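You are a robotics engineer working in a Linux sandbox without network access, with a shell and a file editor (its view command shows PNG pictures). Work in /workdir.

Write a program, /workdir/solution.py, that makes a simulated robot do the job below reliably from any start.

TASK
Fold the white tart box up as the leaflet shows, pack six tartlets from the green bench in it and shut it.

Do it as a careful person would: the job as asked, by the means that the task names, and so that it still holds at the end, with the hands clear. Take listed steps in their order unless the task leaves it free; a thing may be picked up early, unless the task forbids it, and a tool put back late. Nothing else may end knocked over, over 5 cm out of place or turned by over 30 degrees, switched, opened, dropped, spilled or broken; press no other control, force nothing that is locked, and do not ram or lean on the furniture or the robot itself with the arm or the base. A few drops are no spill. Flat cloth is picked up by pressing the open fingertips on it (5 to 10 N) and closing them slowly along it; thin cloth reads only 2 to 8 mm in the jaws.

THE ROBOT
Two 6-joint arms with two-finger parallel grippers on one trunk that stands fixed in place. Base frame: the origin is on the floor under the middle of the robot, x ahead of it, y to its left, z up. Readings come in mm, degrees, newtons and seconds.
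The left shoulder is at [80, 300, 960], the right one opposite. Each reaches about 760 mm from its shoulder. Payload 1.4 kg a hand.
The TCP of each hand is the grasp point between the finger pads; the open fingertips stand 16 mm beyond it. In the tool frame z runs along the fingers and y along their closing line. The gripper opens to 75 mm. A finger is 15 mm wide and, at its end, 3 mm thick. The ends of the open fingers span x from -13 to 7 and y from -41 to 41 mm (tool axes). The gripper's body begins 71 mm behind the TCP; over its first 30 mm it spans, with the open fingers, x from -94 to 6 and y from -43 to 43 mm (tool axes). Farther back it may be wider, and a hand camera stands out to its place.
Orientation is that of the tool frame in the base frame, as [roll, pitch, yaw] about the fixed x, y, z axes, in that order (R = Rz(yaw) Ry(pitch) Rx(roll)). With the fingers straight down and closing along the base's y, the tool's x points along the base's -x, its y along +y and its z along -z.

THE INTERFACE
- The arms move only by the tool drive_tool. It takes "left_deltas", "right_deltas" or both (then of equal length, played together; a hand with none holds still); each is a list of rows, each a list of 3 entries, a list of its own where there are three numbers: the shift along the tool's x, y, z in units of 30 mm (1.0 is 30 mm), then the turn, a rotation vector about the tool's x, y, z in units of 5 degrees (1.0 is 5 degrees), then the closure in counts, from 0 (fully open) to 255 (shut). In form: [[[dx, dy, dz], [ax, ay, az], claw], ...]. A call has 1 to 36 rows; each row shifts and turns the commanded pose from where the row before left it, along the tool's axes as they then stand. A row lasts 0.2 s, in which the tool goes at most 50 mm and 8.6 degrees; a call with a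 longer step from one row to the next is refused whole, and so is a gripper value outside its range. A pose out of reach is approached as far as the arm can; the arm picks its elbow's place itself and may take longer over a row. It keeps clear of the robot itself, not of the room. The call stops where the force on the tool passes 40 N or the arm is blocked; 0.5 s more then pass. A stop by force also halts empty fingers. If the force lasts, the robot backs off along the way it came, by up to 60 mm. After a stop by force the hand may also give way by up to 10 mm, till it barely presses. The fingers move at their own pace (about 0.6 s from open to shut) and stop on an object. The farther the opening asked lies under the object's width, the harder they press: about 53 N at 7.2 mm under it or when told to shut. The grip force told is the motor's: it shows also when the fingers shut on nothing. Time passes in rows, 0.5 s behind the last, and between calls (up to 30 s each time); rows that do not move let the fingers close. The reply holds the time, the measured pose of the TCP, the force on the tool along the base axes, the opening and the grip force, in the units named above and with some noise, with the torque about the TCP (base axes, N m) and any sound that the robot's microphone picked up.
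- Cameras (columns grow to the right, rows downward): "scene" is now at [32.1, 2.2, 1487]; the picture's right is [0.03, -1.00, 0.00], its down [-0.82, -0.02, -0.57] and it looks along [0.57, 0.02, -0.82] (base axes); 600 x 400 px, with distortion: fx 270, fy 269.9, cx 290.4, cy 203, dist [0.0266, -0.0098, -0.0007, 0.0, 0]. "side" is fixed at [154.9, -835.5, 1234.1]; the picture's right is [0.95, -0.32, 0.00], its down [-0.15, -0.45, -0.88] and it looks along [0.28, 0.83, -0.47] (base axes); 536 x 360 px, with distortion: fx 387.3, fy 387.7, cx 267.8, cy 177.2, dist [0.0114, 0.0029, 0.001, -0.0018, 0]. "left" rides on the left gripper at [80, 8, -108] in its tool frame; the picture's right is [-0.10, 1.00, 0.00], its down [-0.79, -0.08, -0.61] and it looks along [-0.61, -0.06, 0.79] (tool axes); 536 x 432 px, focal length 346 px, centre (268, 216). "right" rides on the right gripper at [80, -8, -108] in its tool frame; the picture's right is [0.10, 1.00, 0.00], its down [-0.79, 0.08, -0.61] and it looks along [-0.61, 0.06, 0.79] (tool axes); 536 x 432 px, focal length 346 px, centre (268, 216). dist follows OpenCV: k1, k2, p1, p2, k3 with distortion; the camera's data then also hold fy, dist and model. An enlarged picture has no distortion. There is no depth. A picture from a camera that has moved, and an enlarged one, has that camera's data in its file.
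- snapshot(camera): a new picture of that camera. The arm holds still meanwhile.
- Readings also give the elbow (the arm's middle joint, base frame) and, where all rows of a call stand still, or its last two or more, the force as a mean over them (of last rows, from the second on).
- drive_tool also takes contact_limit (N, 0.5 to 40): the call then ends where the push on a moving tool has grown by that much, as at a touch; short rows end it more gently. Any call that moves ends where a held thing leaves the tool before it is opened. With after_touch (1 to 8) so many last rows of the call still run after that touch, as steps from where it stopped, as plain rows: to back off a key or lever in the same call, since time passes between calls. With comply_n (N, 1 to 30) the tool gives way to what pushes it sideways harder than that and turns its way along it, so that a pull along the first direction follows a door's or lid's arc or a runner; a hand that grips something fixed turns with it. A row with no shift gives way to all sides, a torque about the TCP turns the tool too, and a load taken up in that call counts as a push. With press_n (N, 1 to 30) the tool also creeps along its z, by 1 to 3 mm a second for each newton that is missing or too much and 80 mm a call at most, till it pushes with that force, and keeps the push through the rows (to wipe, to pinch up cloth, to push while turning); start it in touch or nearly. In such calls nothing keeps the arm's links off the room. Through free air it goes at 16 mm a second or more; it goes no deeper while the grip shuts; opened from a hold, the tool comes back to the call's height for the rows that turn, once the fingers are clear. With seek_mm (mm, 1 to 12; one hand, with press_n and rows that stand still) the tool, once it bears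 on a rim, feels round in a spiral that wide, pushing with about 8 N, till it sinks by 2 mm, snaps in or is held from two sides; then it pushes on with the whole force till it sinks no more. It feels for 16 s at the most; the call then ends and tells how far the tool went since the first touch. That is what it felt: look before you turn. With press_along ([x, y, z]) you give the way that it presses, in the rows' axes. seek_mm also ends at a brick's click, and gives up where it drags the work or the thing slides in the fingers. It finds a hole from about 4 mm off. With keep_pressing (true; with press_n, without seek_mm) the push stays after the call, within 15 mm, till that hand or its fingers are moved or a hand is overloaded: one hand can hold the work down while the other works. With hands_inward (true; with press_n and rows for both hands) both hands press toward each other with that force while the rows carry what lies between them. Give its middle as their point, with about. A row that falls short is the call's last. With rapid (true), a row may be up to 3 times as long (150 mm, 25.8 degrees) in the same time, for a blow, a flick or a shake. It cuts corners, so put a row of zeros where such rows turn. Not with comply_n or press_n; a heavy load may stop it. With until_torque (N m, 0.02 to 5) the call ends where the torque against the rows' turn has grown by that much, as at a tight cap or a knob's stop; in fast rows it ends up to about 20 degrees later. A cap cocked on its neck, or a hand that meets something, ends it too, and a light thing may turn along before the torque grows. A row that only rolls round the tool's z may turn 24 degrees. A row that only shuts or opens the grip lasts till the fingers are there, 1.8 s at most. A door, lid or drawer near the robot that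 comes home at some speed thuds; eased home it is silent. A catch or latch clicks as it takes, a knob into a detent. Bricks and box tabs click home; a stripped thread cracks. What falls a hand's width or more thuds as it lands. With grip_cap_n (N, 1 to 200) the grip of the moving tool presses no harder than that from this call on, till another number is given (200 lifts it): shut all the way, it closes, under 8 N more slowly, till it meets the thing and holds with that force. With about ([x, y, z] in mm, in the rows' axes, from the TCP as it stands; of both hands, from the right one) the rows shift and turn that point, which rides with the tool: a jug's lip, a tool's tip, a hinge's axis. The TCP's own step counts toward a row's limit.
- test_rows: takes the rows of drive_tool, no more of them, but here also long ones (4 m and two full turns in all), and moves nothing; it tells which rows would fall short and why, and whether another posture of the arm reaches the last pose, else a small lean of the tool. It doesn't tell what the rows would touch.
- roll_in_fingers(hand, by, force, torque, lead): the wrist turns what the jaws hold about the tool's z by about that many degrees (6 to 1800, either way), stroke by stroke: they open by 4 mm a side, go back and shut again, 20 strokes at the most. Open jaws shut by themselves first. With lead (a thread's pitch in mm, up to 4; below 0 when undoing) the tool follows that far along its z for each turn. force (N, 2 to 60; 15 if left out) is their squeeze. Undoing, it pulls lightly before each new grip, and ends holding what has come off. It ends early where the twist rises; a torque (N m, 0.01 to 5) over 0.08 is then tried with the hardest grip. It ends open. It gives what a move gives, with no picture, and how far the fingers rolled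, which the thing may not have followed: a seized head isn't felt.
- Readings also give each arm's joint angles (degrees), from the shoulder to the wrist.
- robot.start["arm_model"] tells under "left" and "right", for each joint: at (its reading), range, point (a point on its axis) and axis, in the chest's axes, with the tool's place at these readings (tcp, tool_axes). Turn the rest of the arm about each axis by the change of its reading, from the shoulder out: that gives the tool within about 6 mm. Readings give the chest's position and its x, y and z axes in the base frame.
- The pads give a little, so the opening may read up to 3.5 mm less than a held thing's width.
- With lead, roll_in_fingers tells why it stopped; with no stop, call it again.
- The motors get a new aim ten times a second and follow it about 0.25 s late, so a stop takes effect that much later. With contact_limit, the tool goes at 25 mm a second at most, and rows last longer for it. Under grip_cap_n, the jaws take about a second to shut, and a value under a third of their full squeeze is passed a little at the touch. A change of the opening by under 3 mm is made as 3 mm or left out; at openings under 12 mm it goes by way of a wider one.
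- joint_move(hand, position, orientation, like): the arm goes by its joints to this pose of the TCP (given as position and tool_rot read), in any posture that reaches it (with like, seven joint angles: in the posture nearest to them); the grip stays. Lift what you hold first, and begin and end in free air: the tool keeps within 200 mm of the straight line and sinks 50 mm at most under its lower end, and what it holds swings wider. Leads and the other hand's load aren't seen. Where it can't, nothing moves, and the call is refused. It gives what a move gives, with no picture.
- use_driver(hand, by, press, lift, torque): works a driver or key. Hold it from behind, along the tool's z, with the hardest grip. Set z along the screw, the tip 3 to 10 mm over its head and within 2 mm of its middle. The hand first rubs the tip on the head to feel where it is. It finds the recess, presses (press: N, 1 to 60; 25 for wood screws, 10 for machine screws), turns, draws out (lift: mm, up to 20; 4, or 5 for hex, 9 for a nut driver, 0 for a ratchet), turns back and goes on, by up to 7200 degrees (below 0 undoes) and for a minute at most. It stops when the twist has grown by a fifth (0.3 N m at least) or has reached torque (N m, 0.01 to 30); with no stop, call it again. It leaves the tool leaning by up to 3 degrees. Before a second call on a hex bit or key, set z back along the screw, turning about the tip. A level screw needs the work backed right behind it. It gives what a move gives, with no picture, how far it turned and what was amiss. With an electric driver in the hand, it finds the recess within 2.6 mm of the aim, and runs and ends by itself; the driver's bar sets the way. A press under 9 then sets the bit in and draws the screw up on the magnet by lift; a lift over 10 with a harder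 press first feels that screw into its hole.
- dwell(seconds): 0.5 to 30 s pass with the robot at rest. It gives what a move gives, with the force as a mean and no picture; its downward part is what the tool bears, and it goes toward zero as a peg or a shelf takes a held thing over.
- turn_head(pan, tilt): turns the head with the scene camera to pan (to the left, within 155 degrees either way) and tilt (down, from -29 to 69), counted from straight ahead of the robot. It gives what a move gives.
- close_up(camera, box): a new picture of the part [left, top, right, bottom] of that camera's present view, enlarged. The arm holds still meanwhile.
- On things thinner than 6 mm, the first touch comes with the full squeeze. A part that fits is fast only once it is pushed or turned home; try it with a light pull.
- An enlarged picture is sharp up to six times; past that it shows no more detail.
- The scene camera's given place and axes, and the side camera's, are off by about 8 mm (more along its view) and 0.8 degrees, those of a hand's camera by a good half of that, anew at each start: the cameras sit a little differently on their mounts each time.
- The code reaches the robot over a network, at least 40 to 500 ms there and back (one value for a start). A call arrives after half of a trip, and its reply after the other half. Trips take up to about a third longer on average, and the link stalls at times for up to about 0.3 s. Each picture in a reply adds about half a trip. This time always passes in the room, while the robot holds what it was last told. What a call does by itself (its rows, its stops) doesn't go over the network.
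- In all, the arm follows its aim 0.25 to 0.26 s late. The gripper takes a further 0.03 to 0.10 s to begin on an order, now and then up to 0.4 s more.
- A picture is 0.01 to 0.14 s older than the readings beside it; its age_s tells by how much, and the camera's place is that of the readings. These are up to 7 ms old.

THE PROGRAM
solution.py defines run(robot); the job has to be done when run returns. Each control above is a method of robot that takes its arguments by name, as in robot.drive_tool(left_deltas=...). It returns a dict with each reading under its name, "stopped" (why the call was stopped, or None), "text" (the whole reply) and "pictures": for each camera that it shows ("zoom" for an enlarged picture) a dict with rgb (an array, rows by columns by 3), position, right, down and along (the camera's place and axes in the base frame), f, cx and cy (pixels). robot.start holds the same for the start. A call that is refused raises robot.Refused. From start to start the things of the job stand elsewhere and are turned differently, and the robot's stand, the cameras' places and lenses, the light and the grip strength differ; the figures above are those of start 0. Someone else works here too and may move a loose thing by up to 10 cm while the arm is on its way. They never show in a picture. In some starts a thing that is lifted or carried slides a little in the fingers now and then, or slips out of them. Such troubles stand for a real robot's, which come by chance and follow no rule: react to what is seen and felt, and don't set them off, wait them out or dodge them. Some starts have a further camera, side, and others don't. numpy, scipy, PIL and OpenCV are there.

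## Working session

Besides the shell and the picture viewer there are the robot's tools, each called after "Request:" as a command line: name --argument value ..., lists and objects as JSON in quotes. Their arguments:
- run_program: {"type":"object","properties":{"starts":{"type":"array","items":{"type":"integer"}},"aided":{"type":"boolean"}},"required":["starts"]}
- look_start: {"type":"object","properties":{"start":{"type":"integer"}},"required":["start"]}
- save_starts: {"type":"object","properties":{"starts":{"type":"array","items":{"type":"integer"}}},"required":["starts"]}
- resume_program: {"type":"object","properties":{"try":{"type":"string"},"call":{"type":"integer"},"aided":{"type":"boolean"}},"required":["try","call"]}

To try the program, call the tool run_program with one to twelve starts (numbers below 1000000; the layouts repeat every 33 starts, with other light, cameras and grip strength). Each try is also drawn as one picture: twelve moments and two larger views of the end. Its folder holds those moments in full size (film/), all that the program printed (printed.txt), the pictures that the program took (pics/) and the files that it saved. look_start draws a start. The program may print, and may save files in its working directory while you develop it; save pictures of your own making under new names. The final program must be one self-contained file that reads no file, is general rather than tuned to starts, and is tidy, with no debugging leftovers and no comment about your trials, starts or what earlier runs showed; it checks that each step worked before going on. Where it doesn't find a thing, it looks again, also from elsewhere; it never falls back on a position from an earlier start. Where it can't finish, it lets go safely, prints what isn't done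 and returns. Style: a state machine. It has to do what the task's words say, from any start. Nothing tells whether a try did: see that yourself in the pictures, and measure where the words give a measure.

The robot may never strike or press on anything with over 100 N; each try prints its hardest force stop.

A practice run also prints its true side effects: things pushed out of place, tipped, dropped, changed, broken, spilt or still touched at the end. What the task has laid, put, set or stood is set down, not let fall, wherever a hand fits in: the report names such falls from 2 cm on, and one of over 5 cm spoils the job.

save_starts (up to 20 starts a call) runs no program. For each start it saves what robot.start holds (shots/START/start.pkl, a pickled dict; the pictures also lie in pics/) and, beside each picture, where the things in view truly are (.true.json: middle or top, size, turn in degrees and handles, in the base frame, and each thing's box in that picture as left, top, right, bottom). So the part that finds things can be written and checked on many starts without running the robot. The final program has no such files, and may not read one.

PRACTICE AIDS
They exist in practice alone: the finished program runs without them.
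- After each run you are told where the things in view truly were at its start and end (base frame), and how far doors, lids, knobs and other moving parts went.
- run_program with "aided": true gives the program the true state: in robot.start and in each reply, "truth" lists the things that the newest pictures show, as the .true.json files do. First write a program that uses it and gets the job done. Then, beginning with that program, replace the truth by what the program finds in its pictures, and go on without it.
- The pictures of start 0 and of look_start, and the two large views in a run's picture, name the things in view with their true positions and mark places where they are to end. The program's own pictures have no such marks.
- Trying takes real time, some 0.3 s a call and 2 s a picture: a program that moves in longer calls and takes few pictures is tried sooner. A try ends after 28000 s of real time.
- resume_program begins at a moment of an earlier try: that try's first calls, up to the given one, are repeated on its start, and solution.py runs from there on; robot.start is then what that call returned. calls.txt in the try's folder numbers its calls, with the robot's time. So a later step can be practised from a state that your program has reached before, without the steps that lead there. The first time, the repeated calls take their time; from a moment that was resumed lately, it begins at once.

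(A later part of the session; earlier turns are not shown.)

View /workdir/m.png

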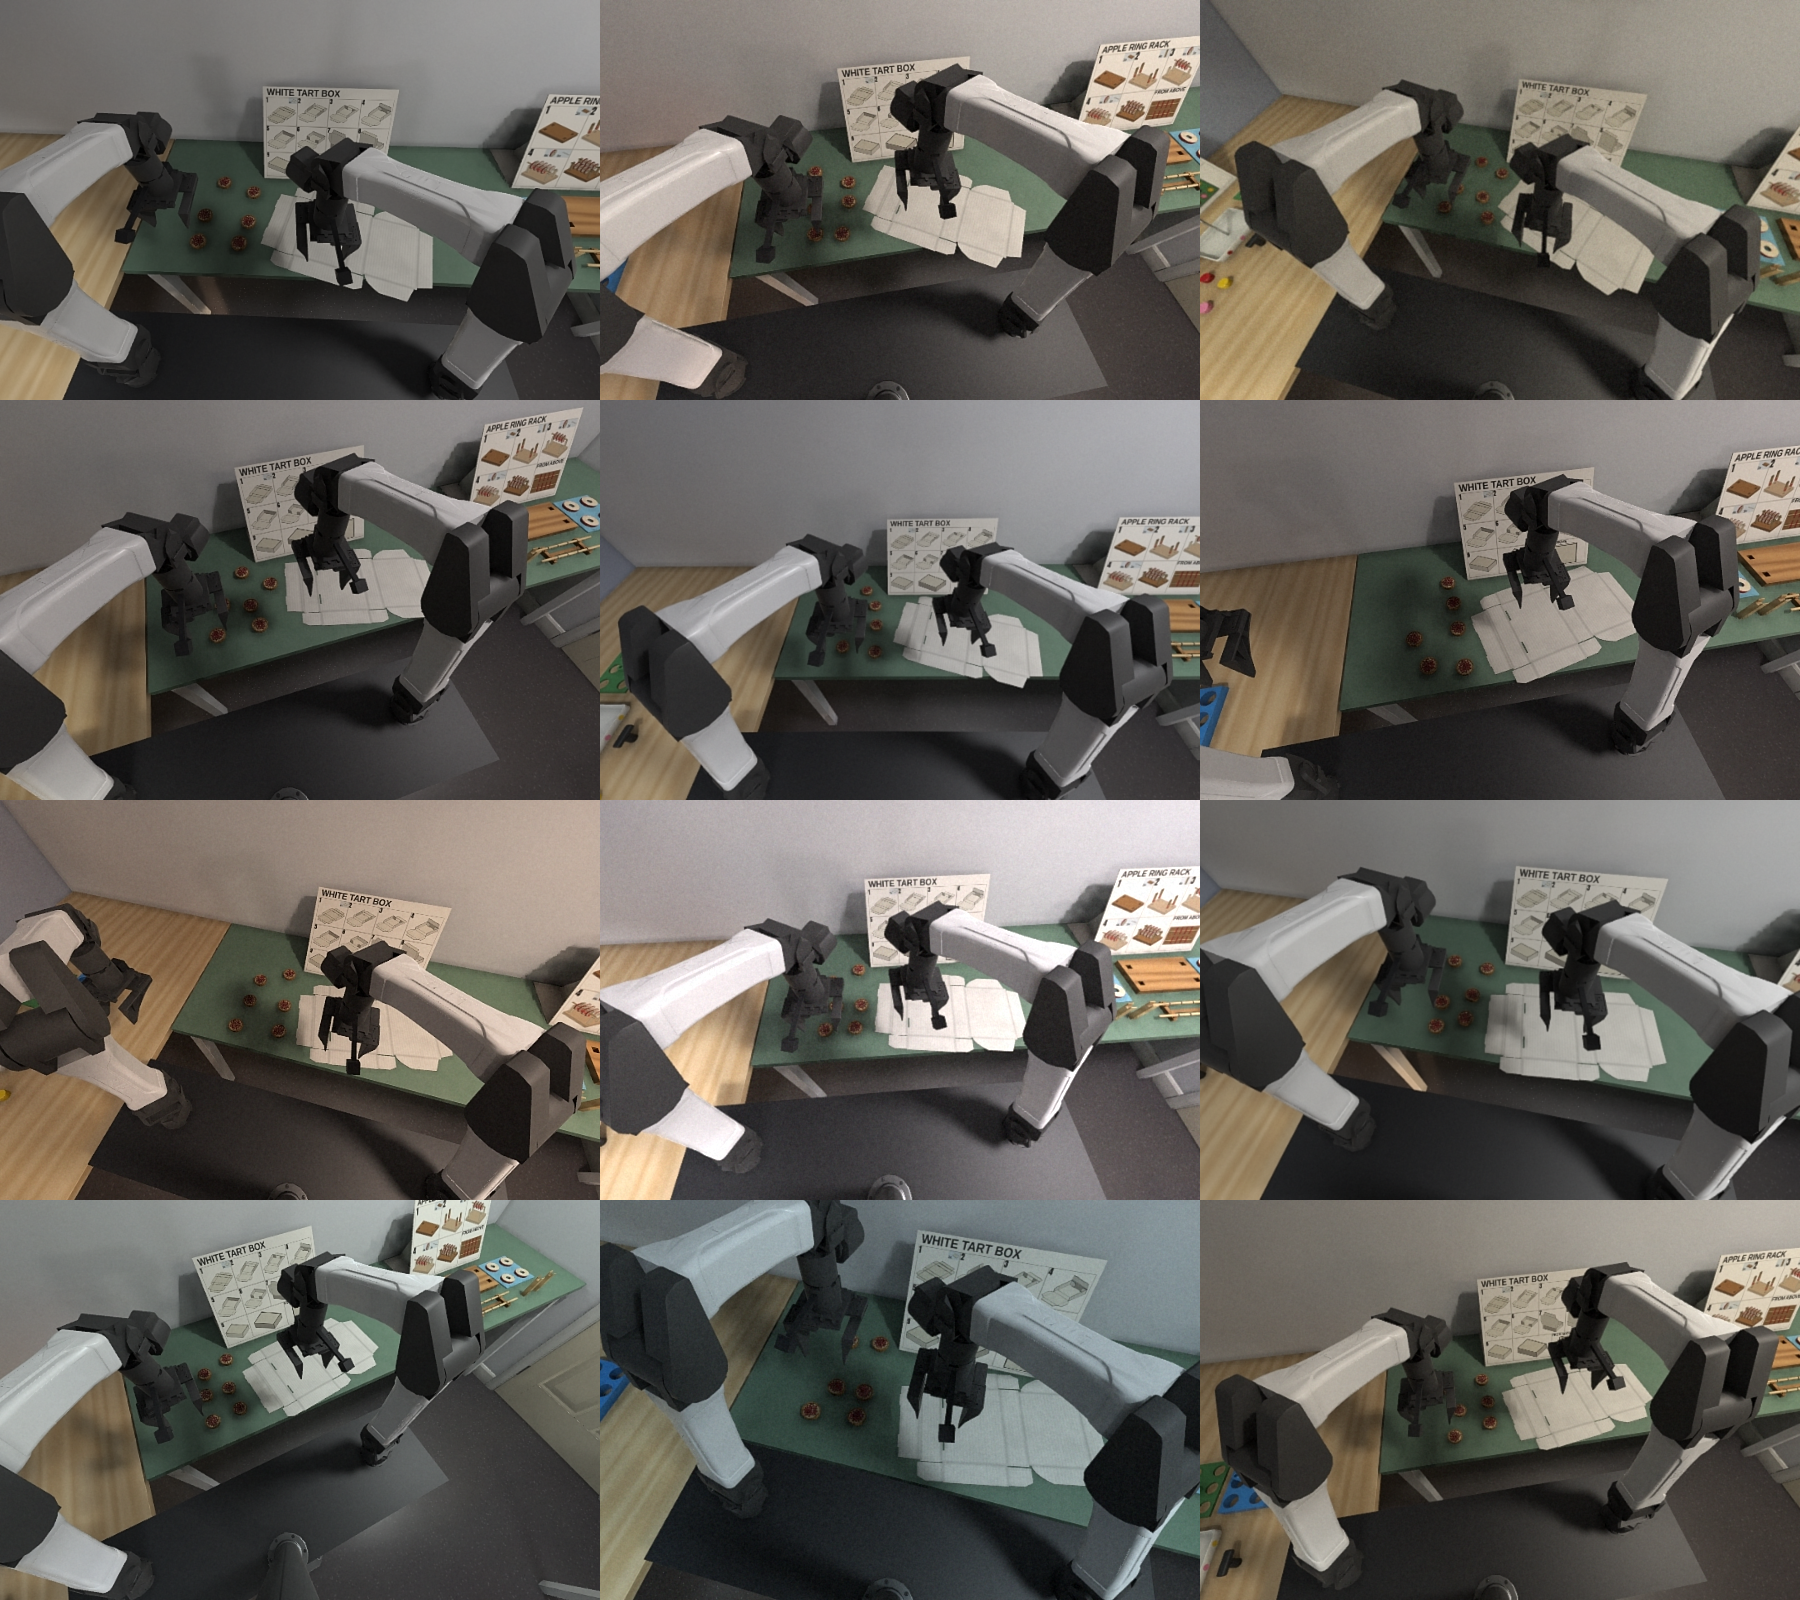

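Request:
run_program --starts '[0]' --aided true

```text
start 0: the program ran to its end; ended at 9 s after 17 calls; force stops 0; side effects: none; picture: runs/002_start0/film.png
truly, at the start (base frame, mm): white tart box middle [441.0, -94.0, 751.0], turned 165.0 degrees; tartlet middle [388.0, 171.0, 760.0], turned -89.0 degrees; white tart box inside top [441.0, -96.0, 753.0], turned 165.0 degrees; tartlet middle [389.0, 295.0, 760.0], turned -41.0 degrees; tartlet middle [580.0, 150.0, 760.0], turned 87.0 degrees; tartlet middle [463.0, 152.0, 760.0], turned -25.0 degrees; tartlet middle [619.0, 256.0, 760.0], turned 123.0 degrees; tartlet middle [482.0, 294.0, 760.0], turned 22.0 degrees; white tart box right side middle [317.0, -60.0, 751.0], turned to 0.0 degrees (shut 90.0, open 0.0); white tart box right back ear middle [290.0, -160.0, 751.0], turned to 0.0 degrees (shut 90.0, open 0.0); white tart box right front ear middle [345.0, 41.0, 751.0], turned to -0.0 degrees (shut 90.0, open 0.0); white tart box back wall middle [414.0, -194.0, 751.0], turned to -0.0 degrees (shut 90.0, open 0.0); white tart box right lid wing middle [273.0, -261.0, 751.0], turned to 0.0 degrees (shut 90.0, open 0.0); white tart box front wall middle [468.0, 6.0, 751.0], turned to -0.0 degrees (shut 90.0, open 0.0); white tart box wall top middle [476.0, 33.0, 751.0], turned to -0.0 degrees (shut 90.0, open 0.0); white tart box inner wall middle [483.0, 59.0, 751.0], turned to -0.0 degrees (shut 90.0, open 0.0)
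truly, at the end (base frame, mm): white tart box middle [441.0, -94.0, 751.0], turned 165.0 degrees; tartlet middle [388.0, 171.0, 760.0], turned -89.0 degrees; white tart box inside top [441.0, -96.0, 753.0], turned 165.0 degrees; tartlet middle [389.0, 295.0, 760.0], turned -41.0 degrees; tartlet middle [580.0, 150.0, 760.0], turned 87.0 degrees; tartlet middle [463.0, 152.0, 760.0], turned -25.0 degrees; tartlet middle [619.0, 256.0, 760.0], turned 123.0 degrees; tartlet middle [482.0, 294.0, 760.0], turned 22.0 degrees; forked post middle [370.0, -680.0, 793.0], turned -90.0 degrees; white tart box lid flap middle [363.0, -380.0, 751.0], turned to 0.0 degrees (shut 90.0, open 0.0); forked post middle [370.0, -750.0, 793.0], turned -90.0 degrees; apple ring middle [473.0, -656.0, 760.0], turned -90.0 degrees; white tart box right lid wing middle [273.0, -261.0, 751.0], turned to 0.0 degrees (shut 90.0, open 0.0); white tart box lid middle [388.0, -289.0, 751.0], turned to -0.0 degrees (shut 90.0, open 0.0); apple ring middle [473.0, -744.0, 760.0], turned -90.0 degrees; white tart box left lid wing middle [501.0, -323.0, 751.0], turned to 0.0 degrees (shut 90.0, open 0.0)
truly, parts that move: white tart box right side turns from 90 (shut) to 0 (open) degrees: 0 at the start, 0 to 0 on the way, 0 at the end; white tart box right back ear turns from 90 (shut) to 0 (open) degrees: 0 at the start, 0 to 0 on the way, 0 at the end; white tart box right front ear turns from 90 (shut) to 0 (open) degrees: -0 at the start, -0 to -0 on the way, -0 at the end; white tart box back wall turns from 90 (shut) to 0 (open) degrees: -0 at the start, -0 to -0 on the way, -0 at the end; white tart box right lid wing turns from 90 (shut) to 0 (open) degrees: 0 at the start, 0 to 0 on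 the way, 0 at the end; white tart box front wall turns from 90 (shut) to 0 (open) degrees: -0 at the start, -0 to -0 on the way, -0 at the end; white tart box wall top turns from 90 (shut) to 0 (open) degrees: -0 at the start, -0 to -0 on the way, -0 at the end; white tart box inner wall turns from 90 (shut) to 0 (open) degrees: -0 at the start, -0 to -0 on the way, -0 at the end
ilt': 0, 'foot_top_z': [750.0, 769.0]}
{'name': 'white tart box inside', 'top': [441.0, -96.0, 753.0], 'size': [181.0, 121.0], 'yaw': 165.0}
{'name': 'tartlet', 'centre': [389.0, 295.0, 760.0], 'size': [49.0, 49.0, 19.0], 'yaw': -41.0, 'tilt': 0, 'foot_top_z': [750.0, 769.0]}
{'name': 'tartlet', 'centre': [580.0, 150.0, 760.0], 'size': [49.0, 49.0, 19.0], 'yaw': 87.0, 'tilt': 0, 'foot_top_z': [750.0, 769.0]}
{'name': 'tartlet', 'centre': [463.0, 152.0, 760.0], 'size': [49.0, 49.0, 19.0], 'yaw': -25.0, 'tilt': 0, 'foot_top_z': [750.0, 769.0]}
{'name': 'tartlet', 'centre': [619.0, 256.0, 760.0], 'size': [49.0, 49.0, 19.0], 'yaw': 123.0, 'tilt': 0, 'foot_top_z': [750.0, 769.0]}
{'name': 'tartlet', 'centre': [482.0, 294.0, 760.0], 'size': [49.0, 49.0, 19.0], 'yaw': 22.0, 'tilt': 0, 'foot_top_z': [750.0, 769.0]}
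{'name': 'forked post', 'centre': [370.0, -680.0, 793.0], 'size': [18.0, 18.0, 87.0], 'yaw': -90.0, 'tilt': 0, 'foot_top_z': [750.0, 837.0]}
{'name': 'white tart box lid flap', 'centre': [363.0, -380.0, 751.0], 'handles': [[360.0, -392.0, 751.0]], 'moves': 'turns', 'axis': [-0.96, 0.26, 0.0], 'pivot': [368.0, -360.0, 751.0], 'now': 0.0, 'shut_open': [90.0, 0.0]}
{'name': 'forked post', 'centre': [370.0, -750.0, 793.0], 'size': [18.0, 18.0, 87.0], 'yaw': -90.0, 'tilt': 0, 'foot_top_z': [750.0, 837.0]}
{'name': 'apple ring', 'centre': [473.0, -656.0, 760.0], 'size': [58.0, 58.0, 9.0], 'yaw': -90.0, 'tilt': 0, 'foot_top_z': [756.0, 765.0]}
{'name': 'white tart box right lid wing', 'centre': [273.0, -261.0, 751.0], 'handles': [[256.0, -268.0, 751.0]], 'moves': 'turns', 'axis': [0.26, 0.96, 0.0], 'pivot': [292.0, -263.0, 751.0], 'now': 0.0, 'shut_open': [90.0, 0.0]}
{'name': 'white tart box lid', 'centre': [388.0, -289.0, 751.0], 'moves': 'turns', 'axis': [-0.96, 0.26, 0.0], 'pivot': [407.0, -218.0, 751.0], 'now': -0.0, 'shut_open': [90.0, 0.0]}
{'name': 'apple ring', 'centre': [473.0, -744.0, 760.0], 'size': [58.0, 58.0, 9.0], 'yaw': -90.0, 'tilt': 0, 'foot_top_z': [756.0, 765.0]}
{'name': 'white tart box left lid wing', 'centre': [501.0, -323.0, 751.0], 'handles': [[512.0, -338.0, 751.0]], 'moves': 'turns', 'axis': [-0.26, -0.96, 0.0], 'pivot': [484.0, -315.0, 751.0], 'now': 0.0, 'shut_open': [90.0, 0.0]}
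{'position': array([  32.1,    2.1, 1487. ]), 'right': array([ 0.0268, -0.9996,  0.    ]), 'down': array([-0.8192, -0.0219, -0.5731]), 'along': array([ 0.5729,  0.0153, -0.8195]), 'f': 765.6, 'cx': 132.7, 'cy': 65.1, 'age_s': 0.092, 'rgb': (396, 600, 3)}
```

```bash
cd /workdir; python3 -c "
from PIL import Image
d='runs/002_start0/pics/'
ims=[Image.open(d+f'{i:03d}_zoom.png') for i in (7,8,9,10)]
print([m.size for m in ims])
w,h=ims[0].size
W=Image.new('RGB',(2*w,2*h))
for i,m in enumerate(ims): W.paste(m,((i%2)*w,(i//2)*h))
W.resize((int(W.width*1.5),int(W.height*1.5)),Image.LANCZOS).save('m.png')
ims=[Image.open(d+f'{i:03d}_zoom.png') for i in (11,16,12,14,13,15)]
W=Image.new('RGB',(1200,1500))
for i,m in enumerate(ims): W.paste(m,((i%2)*600,(i//2)*500))
W.save('m2.png')
"
```

```text
[(600, 396), (600, 396), (600, 396), (600, 396)]
```

View /workdir/m.png

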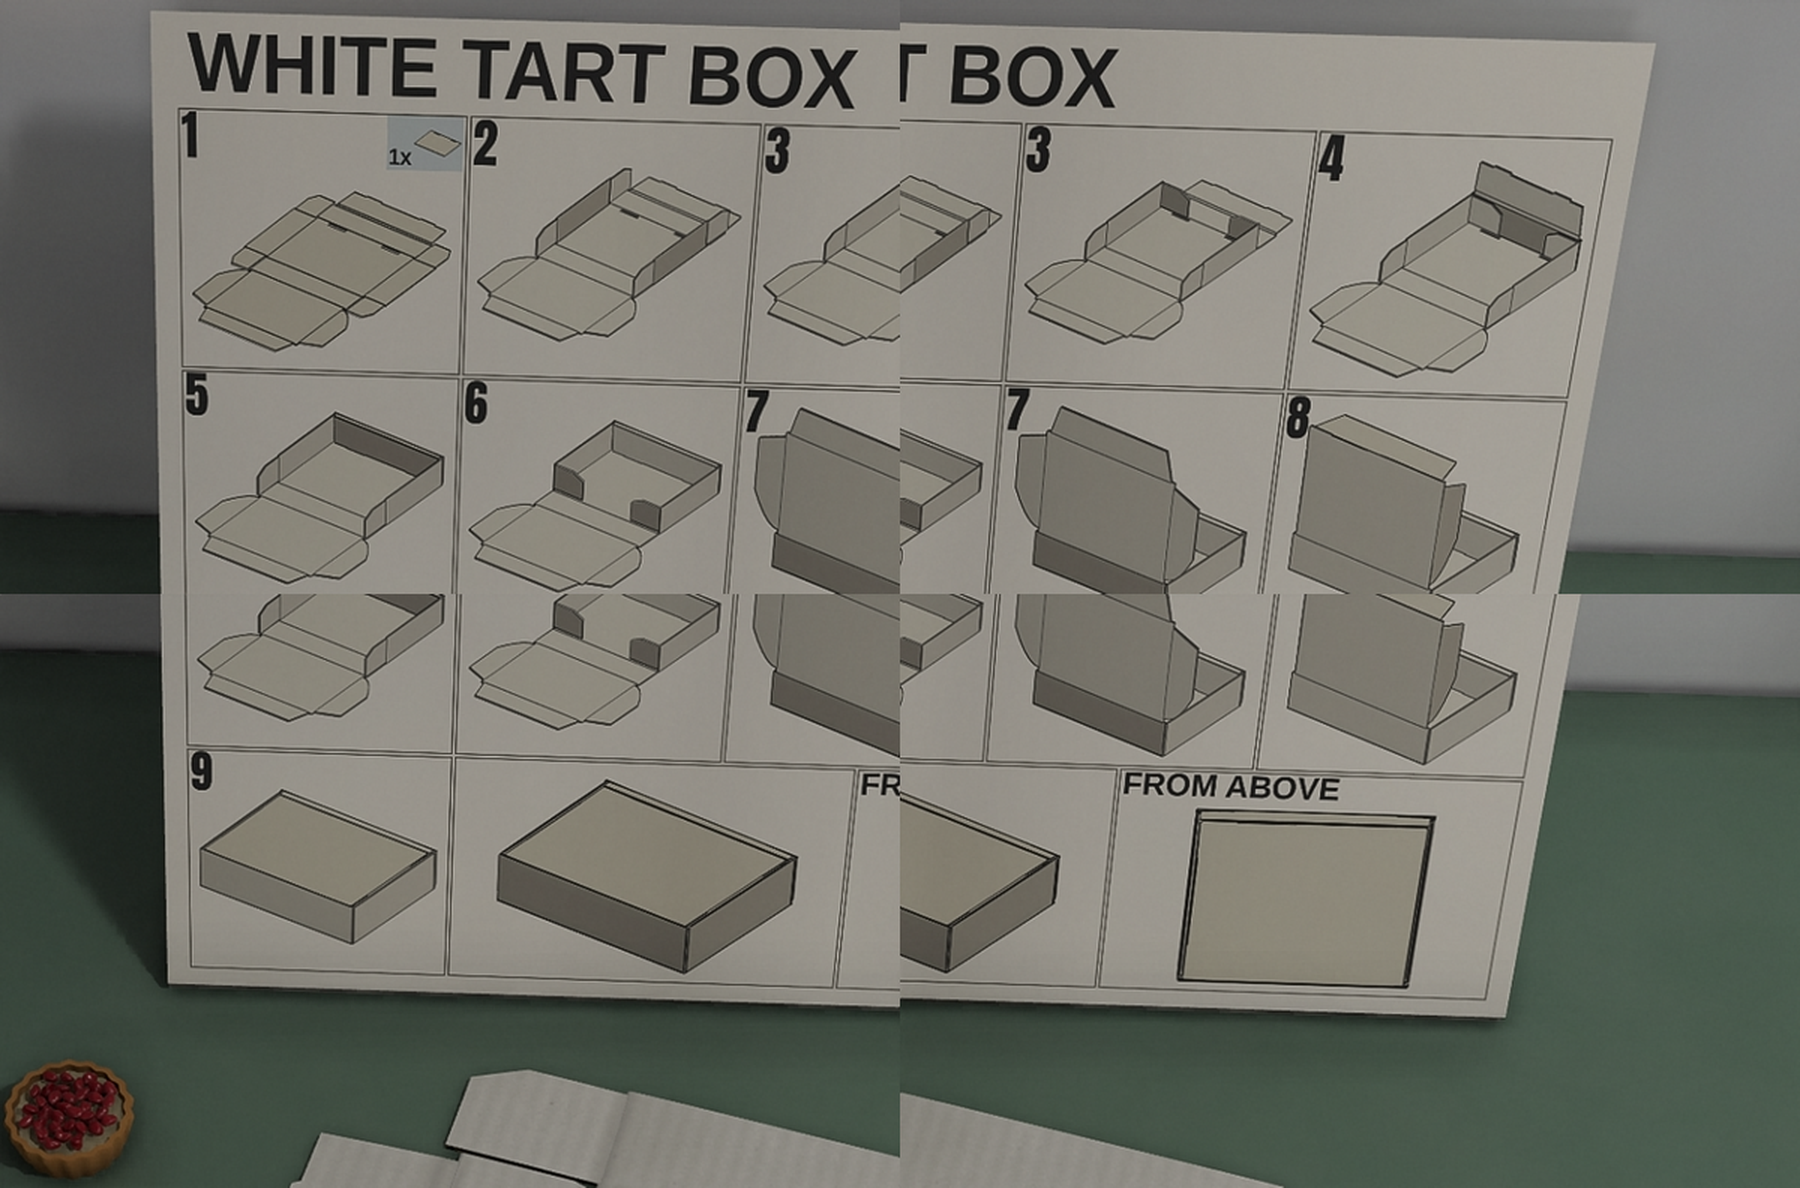

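View /workdir/m2.png

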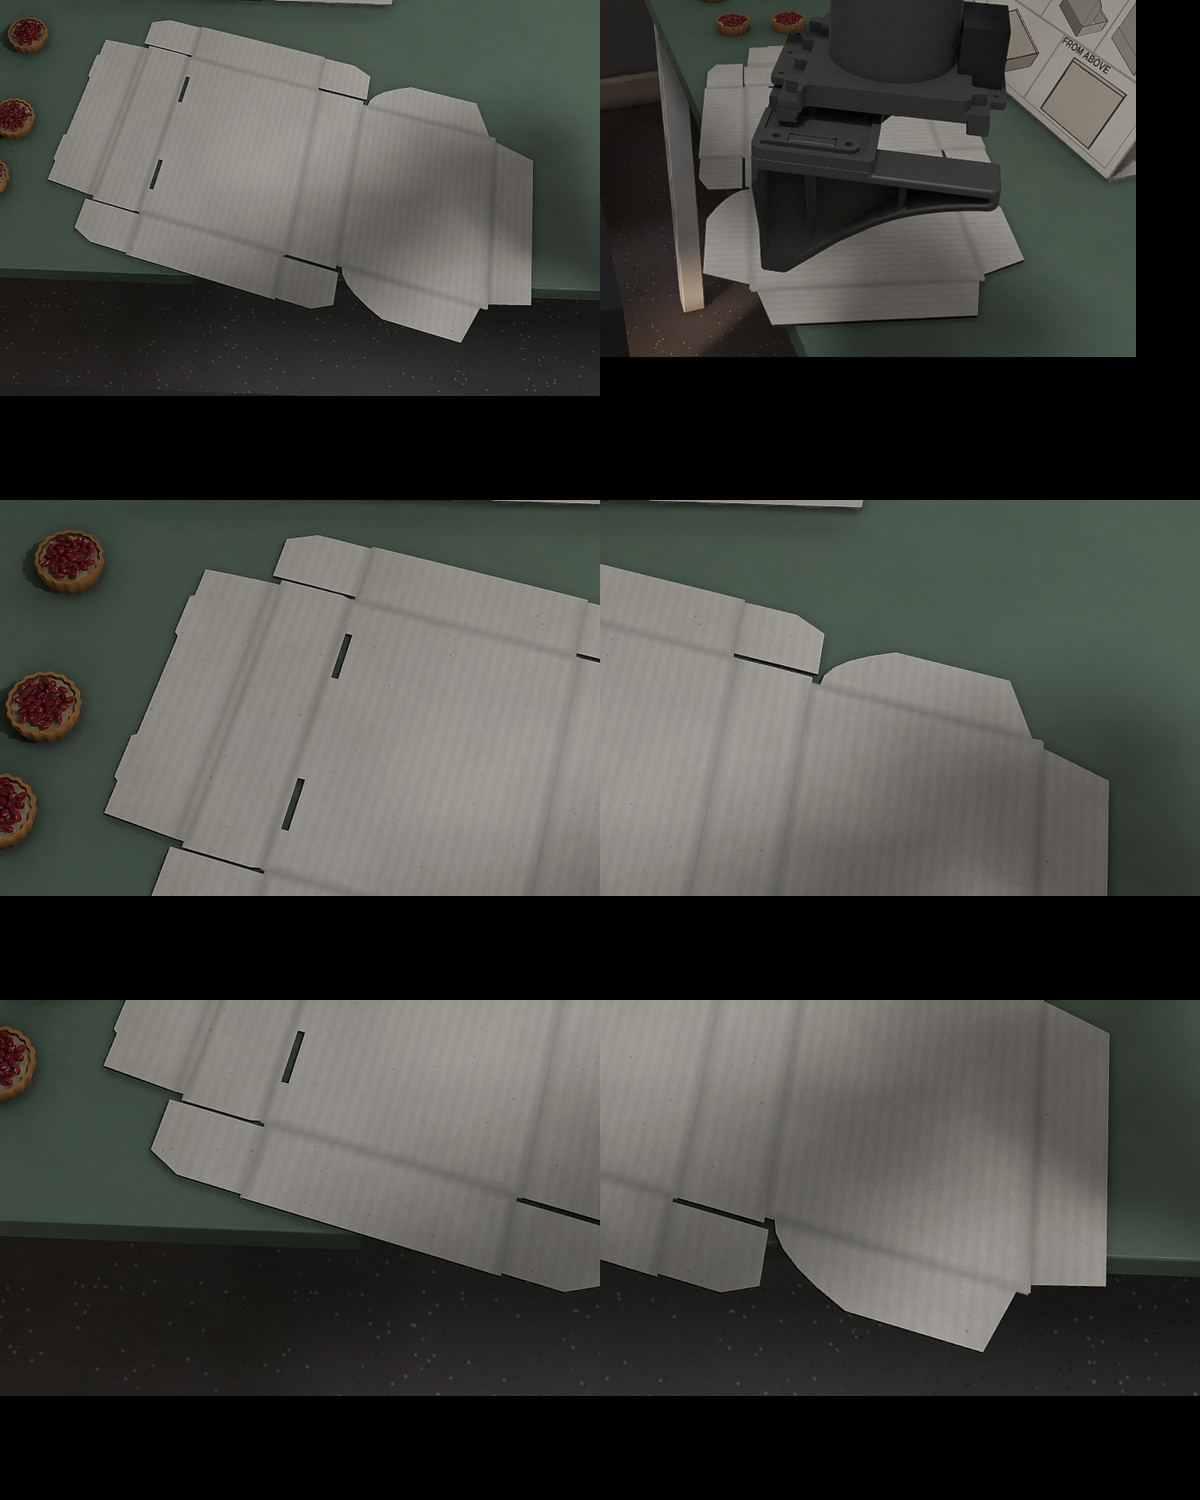

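```bash
cd /workdir; mkdir -p dev; cat > dev/kin.py <<'EOF'
import numpy as np, pickle
from scipy.spatial.transform import Rotation as Rot
if __name__=='__main__':
  for s in (0,1,5):
    d=pickle.load(open(f'/workdir/shots/{s}/start.pkl','rb'))
    for h in ('left','right'):
        m=d['arm_model'][h]
        P=np.array(m['point']);A=np.array(m['axis']);q=np.array(m['at'])
        T=np.array(m['tool_axes']).T; tcp=np.array(m['tcp'])
        print(h,q,'L1',np.linalg.norm(P[3]-P[1]),'L2',np.linalg.norm(P[4]-P[3]))
        u=P[3]-P[1]; v=P[4]-P[3]
        rad=np.cross(A[1],[0,0,1])
        a1=np.degrees(np.arctan2(u@rad,u[2])); a2=np.degrees(np.arctan2(v@rad,v[2]))
        W=P[6]+A[6]*((P[5]-P[6])@A[6])
        w=W-P[4]
        a3=np.degrees(np.arctan2(w@rad,w[2]))
        print('  a1-q',a1-q[1],'a2-a1-q',a2-a1-q[3],'a3-a2-q',a3-a2-q[4],'L3',np.linalg.norm(w),'W in tool',T.T@(W-tcp), 'axis7',T.T@A[6], 'az',np.degrees(np.arctan2(rad[1],rad[0])), 'ax6',A[5]@rad,A[5][2])
EOF
python3 dev/kin.py
cat > solution.py <<'EOF'
import numpy as np, json
from PIL import Image
from scipy.spatial.transform import Rotation as Rot
def rpy(R): return Rot.from_matrix(R).as_euler('xyz',degrees=True).tolist()
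def frame(z,x):
    z=np.array(z,float);z/=np.linalg.norm(z);x=np.array(x,float);x-=z*(x@z);x/=np.linalg.norm(x)
    return np.column_stack([x,np.cross(z,x),z])
def proj(p,X):
    d=np.array(X)-p['position']; z=d@p['along']
    return p['cx']+p['f']*(d@p['right'])/z,p['cy']+p['f']*(d@p['down'])/z
def run(robot):
    s=robot.start
    r=robot.joint_move(hand='left',position=[250,480,1000],orientation=[180,0,-150])
    cam=s['pictures']['scene']
    al=np.array(cam['along']); up=-np.array(cam['down'])
    P=np.array([330,20,1060.])
    for name,x in (('a',up),('b',al),('c',-al),('d',-up)):
        R=frame([0,1,0],x)
        try:
            r=robot.joint_move(hand='right',position=P.tolist(),orientation=rpy(R))
        except robot.Refused as e:
            print(name,e); continue
        for claw in (0,255):
            r=robot.drive_tool(right_deltas=[[[0,0,0],[0,0,0],claw]]*4)
            print(name,r['text'],r['pictures'].keys())
            u,v=proj(cam,P+[0,-70,0])
            robot.close_up(camera='scene',box=[u-75,v-60,u+75,v+60])
EOF
```

```text
left [ 1.31 10.15  0.   98.37 70.91 90.35  1.01] L1 264.02889993332167 L2 252.24260147722867
  a1-q -0.0043425762002407 a2-a1-q -13.739894217289944 a3-a2-q 13.741459899270097 L3 74.00323947590303 W in tool [-4.39256147e+01 -5.80694391e-03 -1.66259930e+02] axis7 [ 6.9830000e-05  4.7390000e-05 -9.9993769e-01] az -1.3122376018851798 ax6 0.9999245000000001 0.01
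right [43.98 15.88  0.   90.98 72.33 90.63 42.77] L1 263.96753588272935 L2 252.20961520132417
  a1-q -0.004882702238584002 a2-a1-q -13.764058462499918 a3-a2-q 13.756968093728261 L3 73.97150122911206 W in tool [-4.40573150e+01 -6.58631639e-02 -1.66370564e+02] axis7 [6.1540000e-05 2.6120000e-05 9.9992088e-01] az 43.97899518442733 ax6 -0.99987412 -0.0142
left [28.86 11.61  0.   96.02 71.58 91.16 28.31] L1 263.99160971515744 L2 252.33212241012836
  a1-q -0.010785899650903374 a2-a1-q -13.756046049350132 a3-a2-q 13.813819394349423 L3 73.95661304565 W in tool [-4.39815291e+01 -4.05096861e-02 -1.66341485e+02] axis7 [-5.6300000e-06 -5.9300000e-06 -1.0000007e+00] az -28.856480544324658 ax6 0.9999284 0.0139
right [29.15 12.25  0.   86.97 80.29 89.02 28.49] L1 264.0085225897073 L2 252.19423070324189
  a1-q -0.002742453796180655 a2-a1-q -13.743033225870278 a3-a2-q 13.749665131907278 L3 73.93378058104693 W in tool [-4.39849946e+01  7.99231765e-02 -1.66328637e+02] axis7 [8.1540000e-05 1.1500000e-05 9.9996204e-01] az 29.14364521705061 ax6 -0.9999965599999999 -0.0084
left [-28.98   5.79   0.    97.49  77.89  90.22 -28.22] L1 264.0465678625647 L2 252.28107340821268
  a1-q -0.0010537016517471187 a2-a1-q -13.755881035701563 a3-a2-q -346.17293510435746 L3 74.00978823774949 W in tool [-4.39278167e+01 -4.03883171e-02 -1.66314813e+02] axis7 [ 1.68000000e-05 -6.14000000e-05 -1.00003038e+00] az 28.979476368069633 ax6 0.9997918800000001 -0.0204
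right [20.08 19.07  0.   86.63 73.53 89.43 19.45] L1 263.98373055929034 L2 252.15350483386106
  a1-q -0.002864681928016921 a2-a1-q -13.765303330731314 a3-a2-q 13.722854852935441 L3 74.03756116333903 W in tool [-4.40147137e+01  3.86633162e-02 -1.66283182e+02] axis7 [-5.29100000e-05 -4.63000000e-06  1.00007971e+00] az 20.078563501051182 ax6 -0.9998576100000002 -0.0135
```

Request:
run_program --starts '[0]'

```text
start 0: the program ran to its end; ended at 13 s after 13 calls; force stops 0; side effects: none; picture: runs/003_start0/film.png
truly, at the start (base frame, mm): white tart box middle [441.0, -94.0, 751.0], turned 165.0 degrees; tartlet middle [388.0, 171.0, 760.0], turned -89.0 degrees; white tart box inside top [441.0, -96.0, 753.0], turned 165.0 degrees; tartlet middle [389.0, 295.0, 760.0], turned -41.0 degrees; tartlet middle [580.0, 150.0, 760.0], turned 87.0 degrees; tartlet middle [463.0, 152.0, 760.0], turned -25.0 degrees; tartlet middle [619.0, 256.0, 760.0], turned 123.0 degrees; tartlet middle [482.0, 294.0, 760.0], turned 22.0 degrees; white tart box right side middle [317.0, -60.0, 751.0], turned to 0.0 degrees (shut 90.0, open 0.0); white tart box right back ear middle [290.0, -160.0, 751.0], turned to 0.0 degrees (shut 90.0, open 0.0); white tart box right front ear middle [345.0, 41.0, 751.0], turned to -0.0 degrees (shut 90.0, open 0.0); white tart box back wall middle [414.0, -194.0, 751.0], turned to -0.0 degrees (shut 90.0, open 0.0); white tart box right lid wing middle [273.0, -261.0, 751.0], turned to 0.0 degrees (shut 90.0, open 0.0); white tart box front wall middle [468.0, 6.0, 751.0], turned to -0.0 degrees (shut 90.0, open 0.0); white tart box wall top middle [476.0, 33.0, 751.0], turned to -0.0 degrees (shut 90.0, open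 0.0); white tart box inner wall middle [483.0, 59.0, 751.0], turned to -0.0 degrees (shut 90.0, open 0.0)
truly, at the end (base frame, mm): white tart box middle [441.0, -94.0, 751.0], turned 165.0 degrees; tartlet middle [388.0, 171.0, 760.0], turned -89.0 degrees; white tart box inside top [441.0, -96.0, 753.0], turned 165.0 degrees; tartlet middle [389.0, 295.0, 760.0], turned -41.0 degrees; tartlet middle [580.0, 150.0, 760.0], turned 87.0 degrees; tartlet middle [463.0, 152.0, 760.0], turned -25.0 degrees; tartlet middle [619.0, 256.0, 760.0], turned 123.0 degrees; tartlet middle [482.0, 294.0, 760.0], turned 22.0 degrees; white tart box right front ear middle [345.0, 41.0, 751.0], turned to -0.0 degrees (shut 90.0, open 0.0); white tart box right side middle [317.0, -60.0, 751.0], turned to 0.0 degrees (shut 90.0, open 0.0); white tart box front wall middle [468.0, 6.0, 751.0], turned to -0.0 degrees (shut 90.0, open 0.0); white tart box wall top middle [476.0, 33.0, 751.0], turned to -0.0 degrees (shut 90.0, open 0.0); white tart box inner wall middle [483.0, 59.0, 751.0], turned to -0.0 degrees (shut 90.0, open 0.0); white tart box right back ear middle [290.0, -160.0, 751.0], turned to 0.0 degrees (shut 90.0, open 0.0); white tart box back wall middle [414.0, -194.0, 751.0], turned to -0.0 degrees (shut 90.0, open 0.0); white tart box left front ear middle [593.0, -27.0, 751.0], turned to -0.0 degrees (shut 90.0, open 0.0)
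truly, parts that move: white tart box right side turns from 90 (shut) to 0 (open) degrees: 0 at the start, 0 to 0 on the way, 0 at the end; white tart box right back ear turns from 90 (shut) to 0 (open) degrees: 0 at the start, 0 to 0 on the way, 0 at the end; white tart box right front ear turns from 90 (shut) to 0 (open) degrees: -0 at the start, -0 to -0 on the way, -0 at the end; white tart box back wall turns from 90 (shut) to 0 (open) degrees: -0 at the start, -0 to -0 on the way, -0 at the end; white tart box right lid wing turns from 90 (shut) to 0 (open) degrees: 0 at the start, 0 to 0 on the way, 0 at the end; white tart box front wall turns from 90 (shut) to 0 (open) degrees: -0 at the start, -0 to -0 on the way, -0 at the end; white tart box wall top turns from 90 (shut) to 0 (open) degrees: -0 at the start, -0 to -0 on the way, -0 at the end; white tart box inner wall turns from 90 (shut) to 0 (open) degrees: -0 at the start, -0 to -0 on the way, -0 at the end
5, -4.18]
left_moment: [0.16, -0.01, 0.07]
left_grip_width: 75.1
left_gripper_force: 0.0
left_joint angles: [-41.6, 8.8, 0.0, 93.2, 79.5, 90.8, -10.9]
left_elbow: [105.1, 340.0, 1221.0]
right_position: [332.8, 23.5, 1055.5]
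right_tool_rot: [-91.5, 56.8, -1.7]
right_ft_force: [5.1, 4.9, -0.4]
right_mean force: [4.57, 4.87, -0.2]
right_moment: [-0.03, 0.17, -0.1]
right_grip_width: 0.0
right_gripper_force: 40.7
right_joint angles: [32.5, -4.0, 0.0, 137.9, -42.5, 33.0, -34.4]
right_elbow: [61.2, -299.0, 1222.9]
right joints allow a turn about the tool's z of: [150.0, -80.0]
chest position: [-0.1, -0.0, 959.9]
chest axes: [[1.0, 0.0, 0.0], [0.0, 1.0, 0.0], [0.0, 0.0, 1.0]]
head pan, tilt: [1.6, 55.0] dict_keys([])
c it found no way there; nothing moved
d time: 10.4
left_position: [250.2, 482.6, 990.2]
left_tool_rot: [179.5, -1.5, -149.3]
left_ft_force: [-0.6, -0.8, -4.3]
left_mean force: [-0.04, -0.23, -3.87]
left_moment: [0.11, -0.04, 0.09]
left_grip_width: 75.1
left_gripper_force: 0.1
left_joint angles: [-41.6, 8.7, 0.0, 93.1, 79.5, 90.8, -10.9]
left_elbow: [105.1, 340.0, 1221.0]
right_position: [325.5, 19.9, 1055.9]
right_tool_rot: [90.7, 34.3, 179.7]
right_ft_force: [-6.0, -2.1, 0.8]
right_mean force: [-6.93, -2.02, 0.72]
right_moment: [-0.09, 0.04, -0.09]
right_grip_width: 75.1
right_gripper_force: 0.1
right_joint angles: [27.1, 6.9, 0.0, 130.1, -45.9, 27.8, 54.7]
right_elbow: [106.1, -276.0, 1222.0]
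right joints allow a turn about the tool's z of: [60.0, -170.0]
chest position: [-0.1, -0.0, 959.9]
chest axes: [[1.0, 0.0, 0.0], [0.0, 1.0, 0.0], [0.0, 0.0, 1.0]]
head pan, tilt: [1.6, 55.0] dict_keys([])
d time: 12.8
left_position: [250.1, 482.8, 990.7]
left_tool_rot: [179.5, -1.4, -149.3]
left_ft_force: [0.2, -0.3, -3.1]
left_mean force: [0.25, -0.1, -3.69]
left_moment: [0.14, -0.02, 0.06]
left_grip_width: 75.1
left_gripper_force: 0.0
left_joint angles: [-41.6, 8.7, 0.0, 93.1, 79.5, 90.8, -10.9]
left_elbow: [105.1, 340.0, 1221.0]
right_position: [325.7, 19.9, 1056.2]
right_tool_rot: [90.6, 34.4, 179.7]
right_ft_force: [-6.3, -1.0, -0.8]
right_mean force: [-6.45, -1.83, 0.0]
right_moment: [-0.03, -0.01, -0.09]
right_grip_width: 0.0
right_gripper_force: 40.7
right_joint angles: [27.1, 6.9, 0.0, 130.0, -45.8, 27.8, 54.6]
right_elbow: [106.1, -276.0, 1222.0]
right joints allow a turn about the tool's z of: [60.0, -170.0]
chest position: [-0.1, -0.0, 959.9]
chest axes: [[1.0, 0.0, 0.0], [0.0, 1.0, 0.0], [0.0, 0.0, 1.0]]
head pan, tilt: [1.6, 55.0] dict_keys([])
```

```bash
cd /workdir; cat > dev/mont.py <<'EOF'
import sys,glob
from PIL import Image, ImageDraw
def mont(files,out='/workdir/m.png',cols=3,w=None):
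    ims=[Image.open(f).convert('RGB') for f in files]
    if w: ims=[m.resize((w,int(m.height*w/m.width)),Image.LANCZOS) for m in ims]
    W=max(m.width for m in ims);H=max(m.height for m in ims)
    cols=min(cols,len(ims))
    M=Image.new('RGB',(W*cols,H*((len(ims)+cols-1)//cols)))
    for i,(m,f) in enumerate(zip(ims,files)):
        ImageDraw.Draw(m).text((3,3),f.split('/')[-1],fill=(255,255,0)); M.paste(m,((i%cols)*W,(i//cols)*H))
    M.save(out)
if __name__=='__main__':
    cols=int(sys.argv[1]); w=int(sys.argv[2]) or None
    mont(sys.argv[3:],cols=cols,w=w)
EOF
python3 dev/mont.py 2 800 runs/003_start0/pics/*zoom.png; cat runs/003_start0/calls.txt
```

```text
1 1.3 s joint_move
2 3.0 s joint_move
3 4.5 s drive_tool
4 4.7 s close_up
5 6.7 s drive_tool
6 6.9 s close_up
7 8.6 s joint_move
8 10.4 s drive_tool
9 10.6 s close_up
10 12.8 s drive_tool
11 13.0 s close_up
```

View /workdir/m.png

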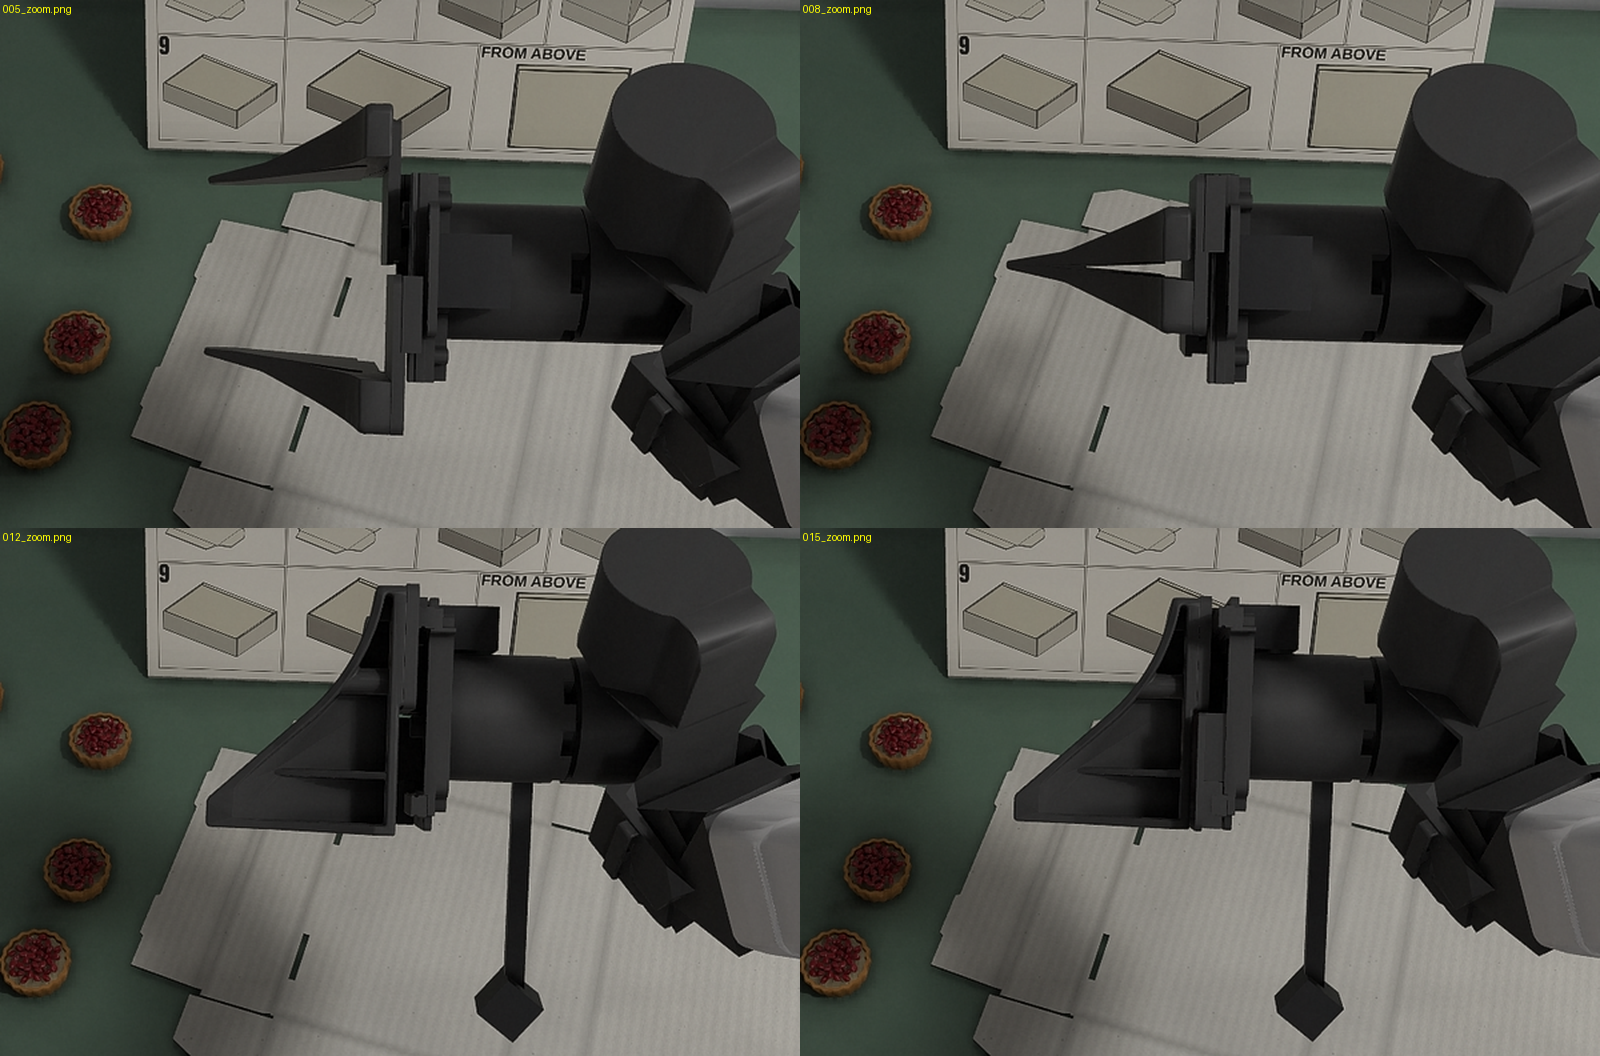

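```bash
cd /workdir; cat > dev/rect.py <<'EOF'
import numpy as np, json, cv2, sys
from PIL import Image
def load(f):
    c=json.load(open(f[:-4]+'.json')); c={k:(np.array(v) if isinstance(v,list) else v) for k,v in c.items()}
    c['rgb']=np.array(Image.open(f).convert('RGB')); return c
def proj(p,X):
    d=np.asarray(X,float)-p['position']; z=d@p['along']
    x=(d@p['right'])/z;y=(d@p['down'])/z
    if 'dist' in p:
        k1,k2,p1,p2,k3=p['dist'];r2=x*x+y*y;g=1+k1*r2+k2*r2**2+k3*r2**3
        x,y=x*g+2*p1*x*y+p2*(r2+2*x*x),y*g+p1*(r2+2*y*y)+2*p2*x*y
    return np.stack([p['cx']+p['f']*x,p['cy']+p.get('fy',p['f'])*y],-1)
if __name__=='__main__':
    c=np.array([441-14,-94+1.]);a=np.radians(165)
    ex=np.array([np.cos(a),np.sin(a),0]);ey=np.array([-np.sin(a),np.cos(a),0])
    s=3
    ys=np.arange(-210,340,1/s);xs=np.arange(-180,180,1/s)
    Y,X=np.meshgrid(ys,xs)
    P=np.array([*c,753])+X[...,None]*ex+Y[...,None]*ey
    out=np.zeros(X.shape+(3,),np.uint8)
    for i in (12,13,14,15):
        p=load(f'runs/002_start0/pics/{i:03d}_zoom.png')
        uv=proj(p,P).astype(np.float32)
        m=(uv[...,0]>1)&(uv[...,0]<598)&(uv[...,1]>1)&(uv[...,1]<394)
        w=cv2.remap(p['rgb'],uv[...,0],uv[...,1],cv2.INTER_CUBIC)
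        out[m]=w[m]
    out=np.clip(out*1.5,0,255).astype(np.uint8)
    Image.fromarray(out).save('m.png')
    np.save('dev/rect.npy',out)
    g=out.astype(int); mask=((g[...,0]>75)&(g[...,0]-g[...,1]>-12)&(g[...,0]-g[...,2]<35)).astype(np.uint8)
    cs,_=cv2.findContours(mask,cv2.RETR_LIST,cv2.CHAIN_APPROX_NONE)
    for k in cs:
        if cv2.contourArea(k)>600:
            q=cv2.approxPolyDP(k,2.0,True)[:,0]
            print([(round(float(xs[v]),1),round(float(ys[u]),1)) for u,v in q])
EOF
python3 dev/rect.py
```

```text
[(24.3, -70.0), (60.0, -70.0), (60.7, -72.3), (60.0, -74.3), (24.7, -74.0)]
[(-88.7, -71.7), (-88.0, -67.7), (-58.3, -68.0), (-52.3, -69.0), (-53.0, -72.7)]
[(-111.7, -178.0), (-90.3, -178.0), (-88.7, -180.7), (-87.0, -181.3), (-57.7, -181.7), (-55.0, -178.7), (23.0, -179.7), (25.7, -183.0), (54.7, -183.3), (58.3, -180.0), (80.3, -180.7), (84.7, -128.7), (89.3, -127.7), (89.7, -84.7), (88.3, -79.7), (89.3, -77.0), (91.7, -77.0), (90.0, -131.7), (90.7, -135.3), (123.3, -135.7), (134.0, -116.0), (134.7, -77.7), (137.3, -76.7), (136.7, -55.0), (139.0, 73.3), (137.0, 74.0), (137.7, 108.7), (128.0, 128.3), (95.3, 128.7), (94.3, 74.3), (92.3, 74.0), (91.0, 77.0), (92.0, 125.0), (88.0, 126.3), (88.7, 131.7), (96.0, 133.0), (102.3, 137.0), (112.3, 147.0), (120.0, 158.3), (128.7, 175.0), (130.0, 246.7), (126.0, 249.3), (91.7, 263.7), (91.7, 269.3), (90.0, 271.0), (85.0, 271.7), (74.3, 310.3), (-88.7, 313.0), (-100.3, 274.3), (-104.7, 274.0), (-106.3, 272.7), (-106.3, 267.0), (-146.3, 251.3), (-147.7, 179.3), (-140.7, 163.3), (-128.7, 145.7), (-124.3, 141.0), (-117.0, 136.0), (-109.3, 134.3), (-108.7, 131.3), (-109.3, 129.0), (-112.0, 129.0), (-113.3, 127.7), (-113.3, 81.7), (-114.3, 77.3), (-116.7, 77.7), (-115.7, 132.0), (-148.7, 132.3), (-159.3, 113.3), (-160.0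, 79.0), (-162.0, 76.3), (-165.0, -57.7), (-165.0, -71.0), (-163.0, -74.0), (-164.0, -112.0), (-154.3, -131.3), (-120.7, -132.0), (-119.3, -73.7), (-117.0, -74.0), (-116.7, -76.7), (-118.3, -81.7), (-119.0, -125.0), (-114.7, -125.7), (-115.3, -132.0), (-113.7, -175.0), (-113.0, -177.3)]
```

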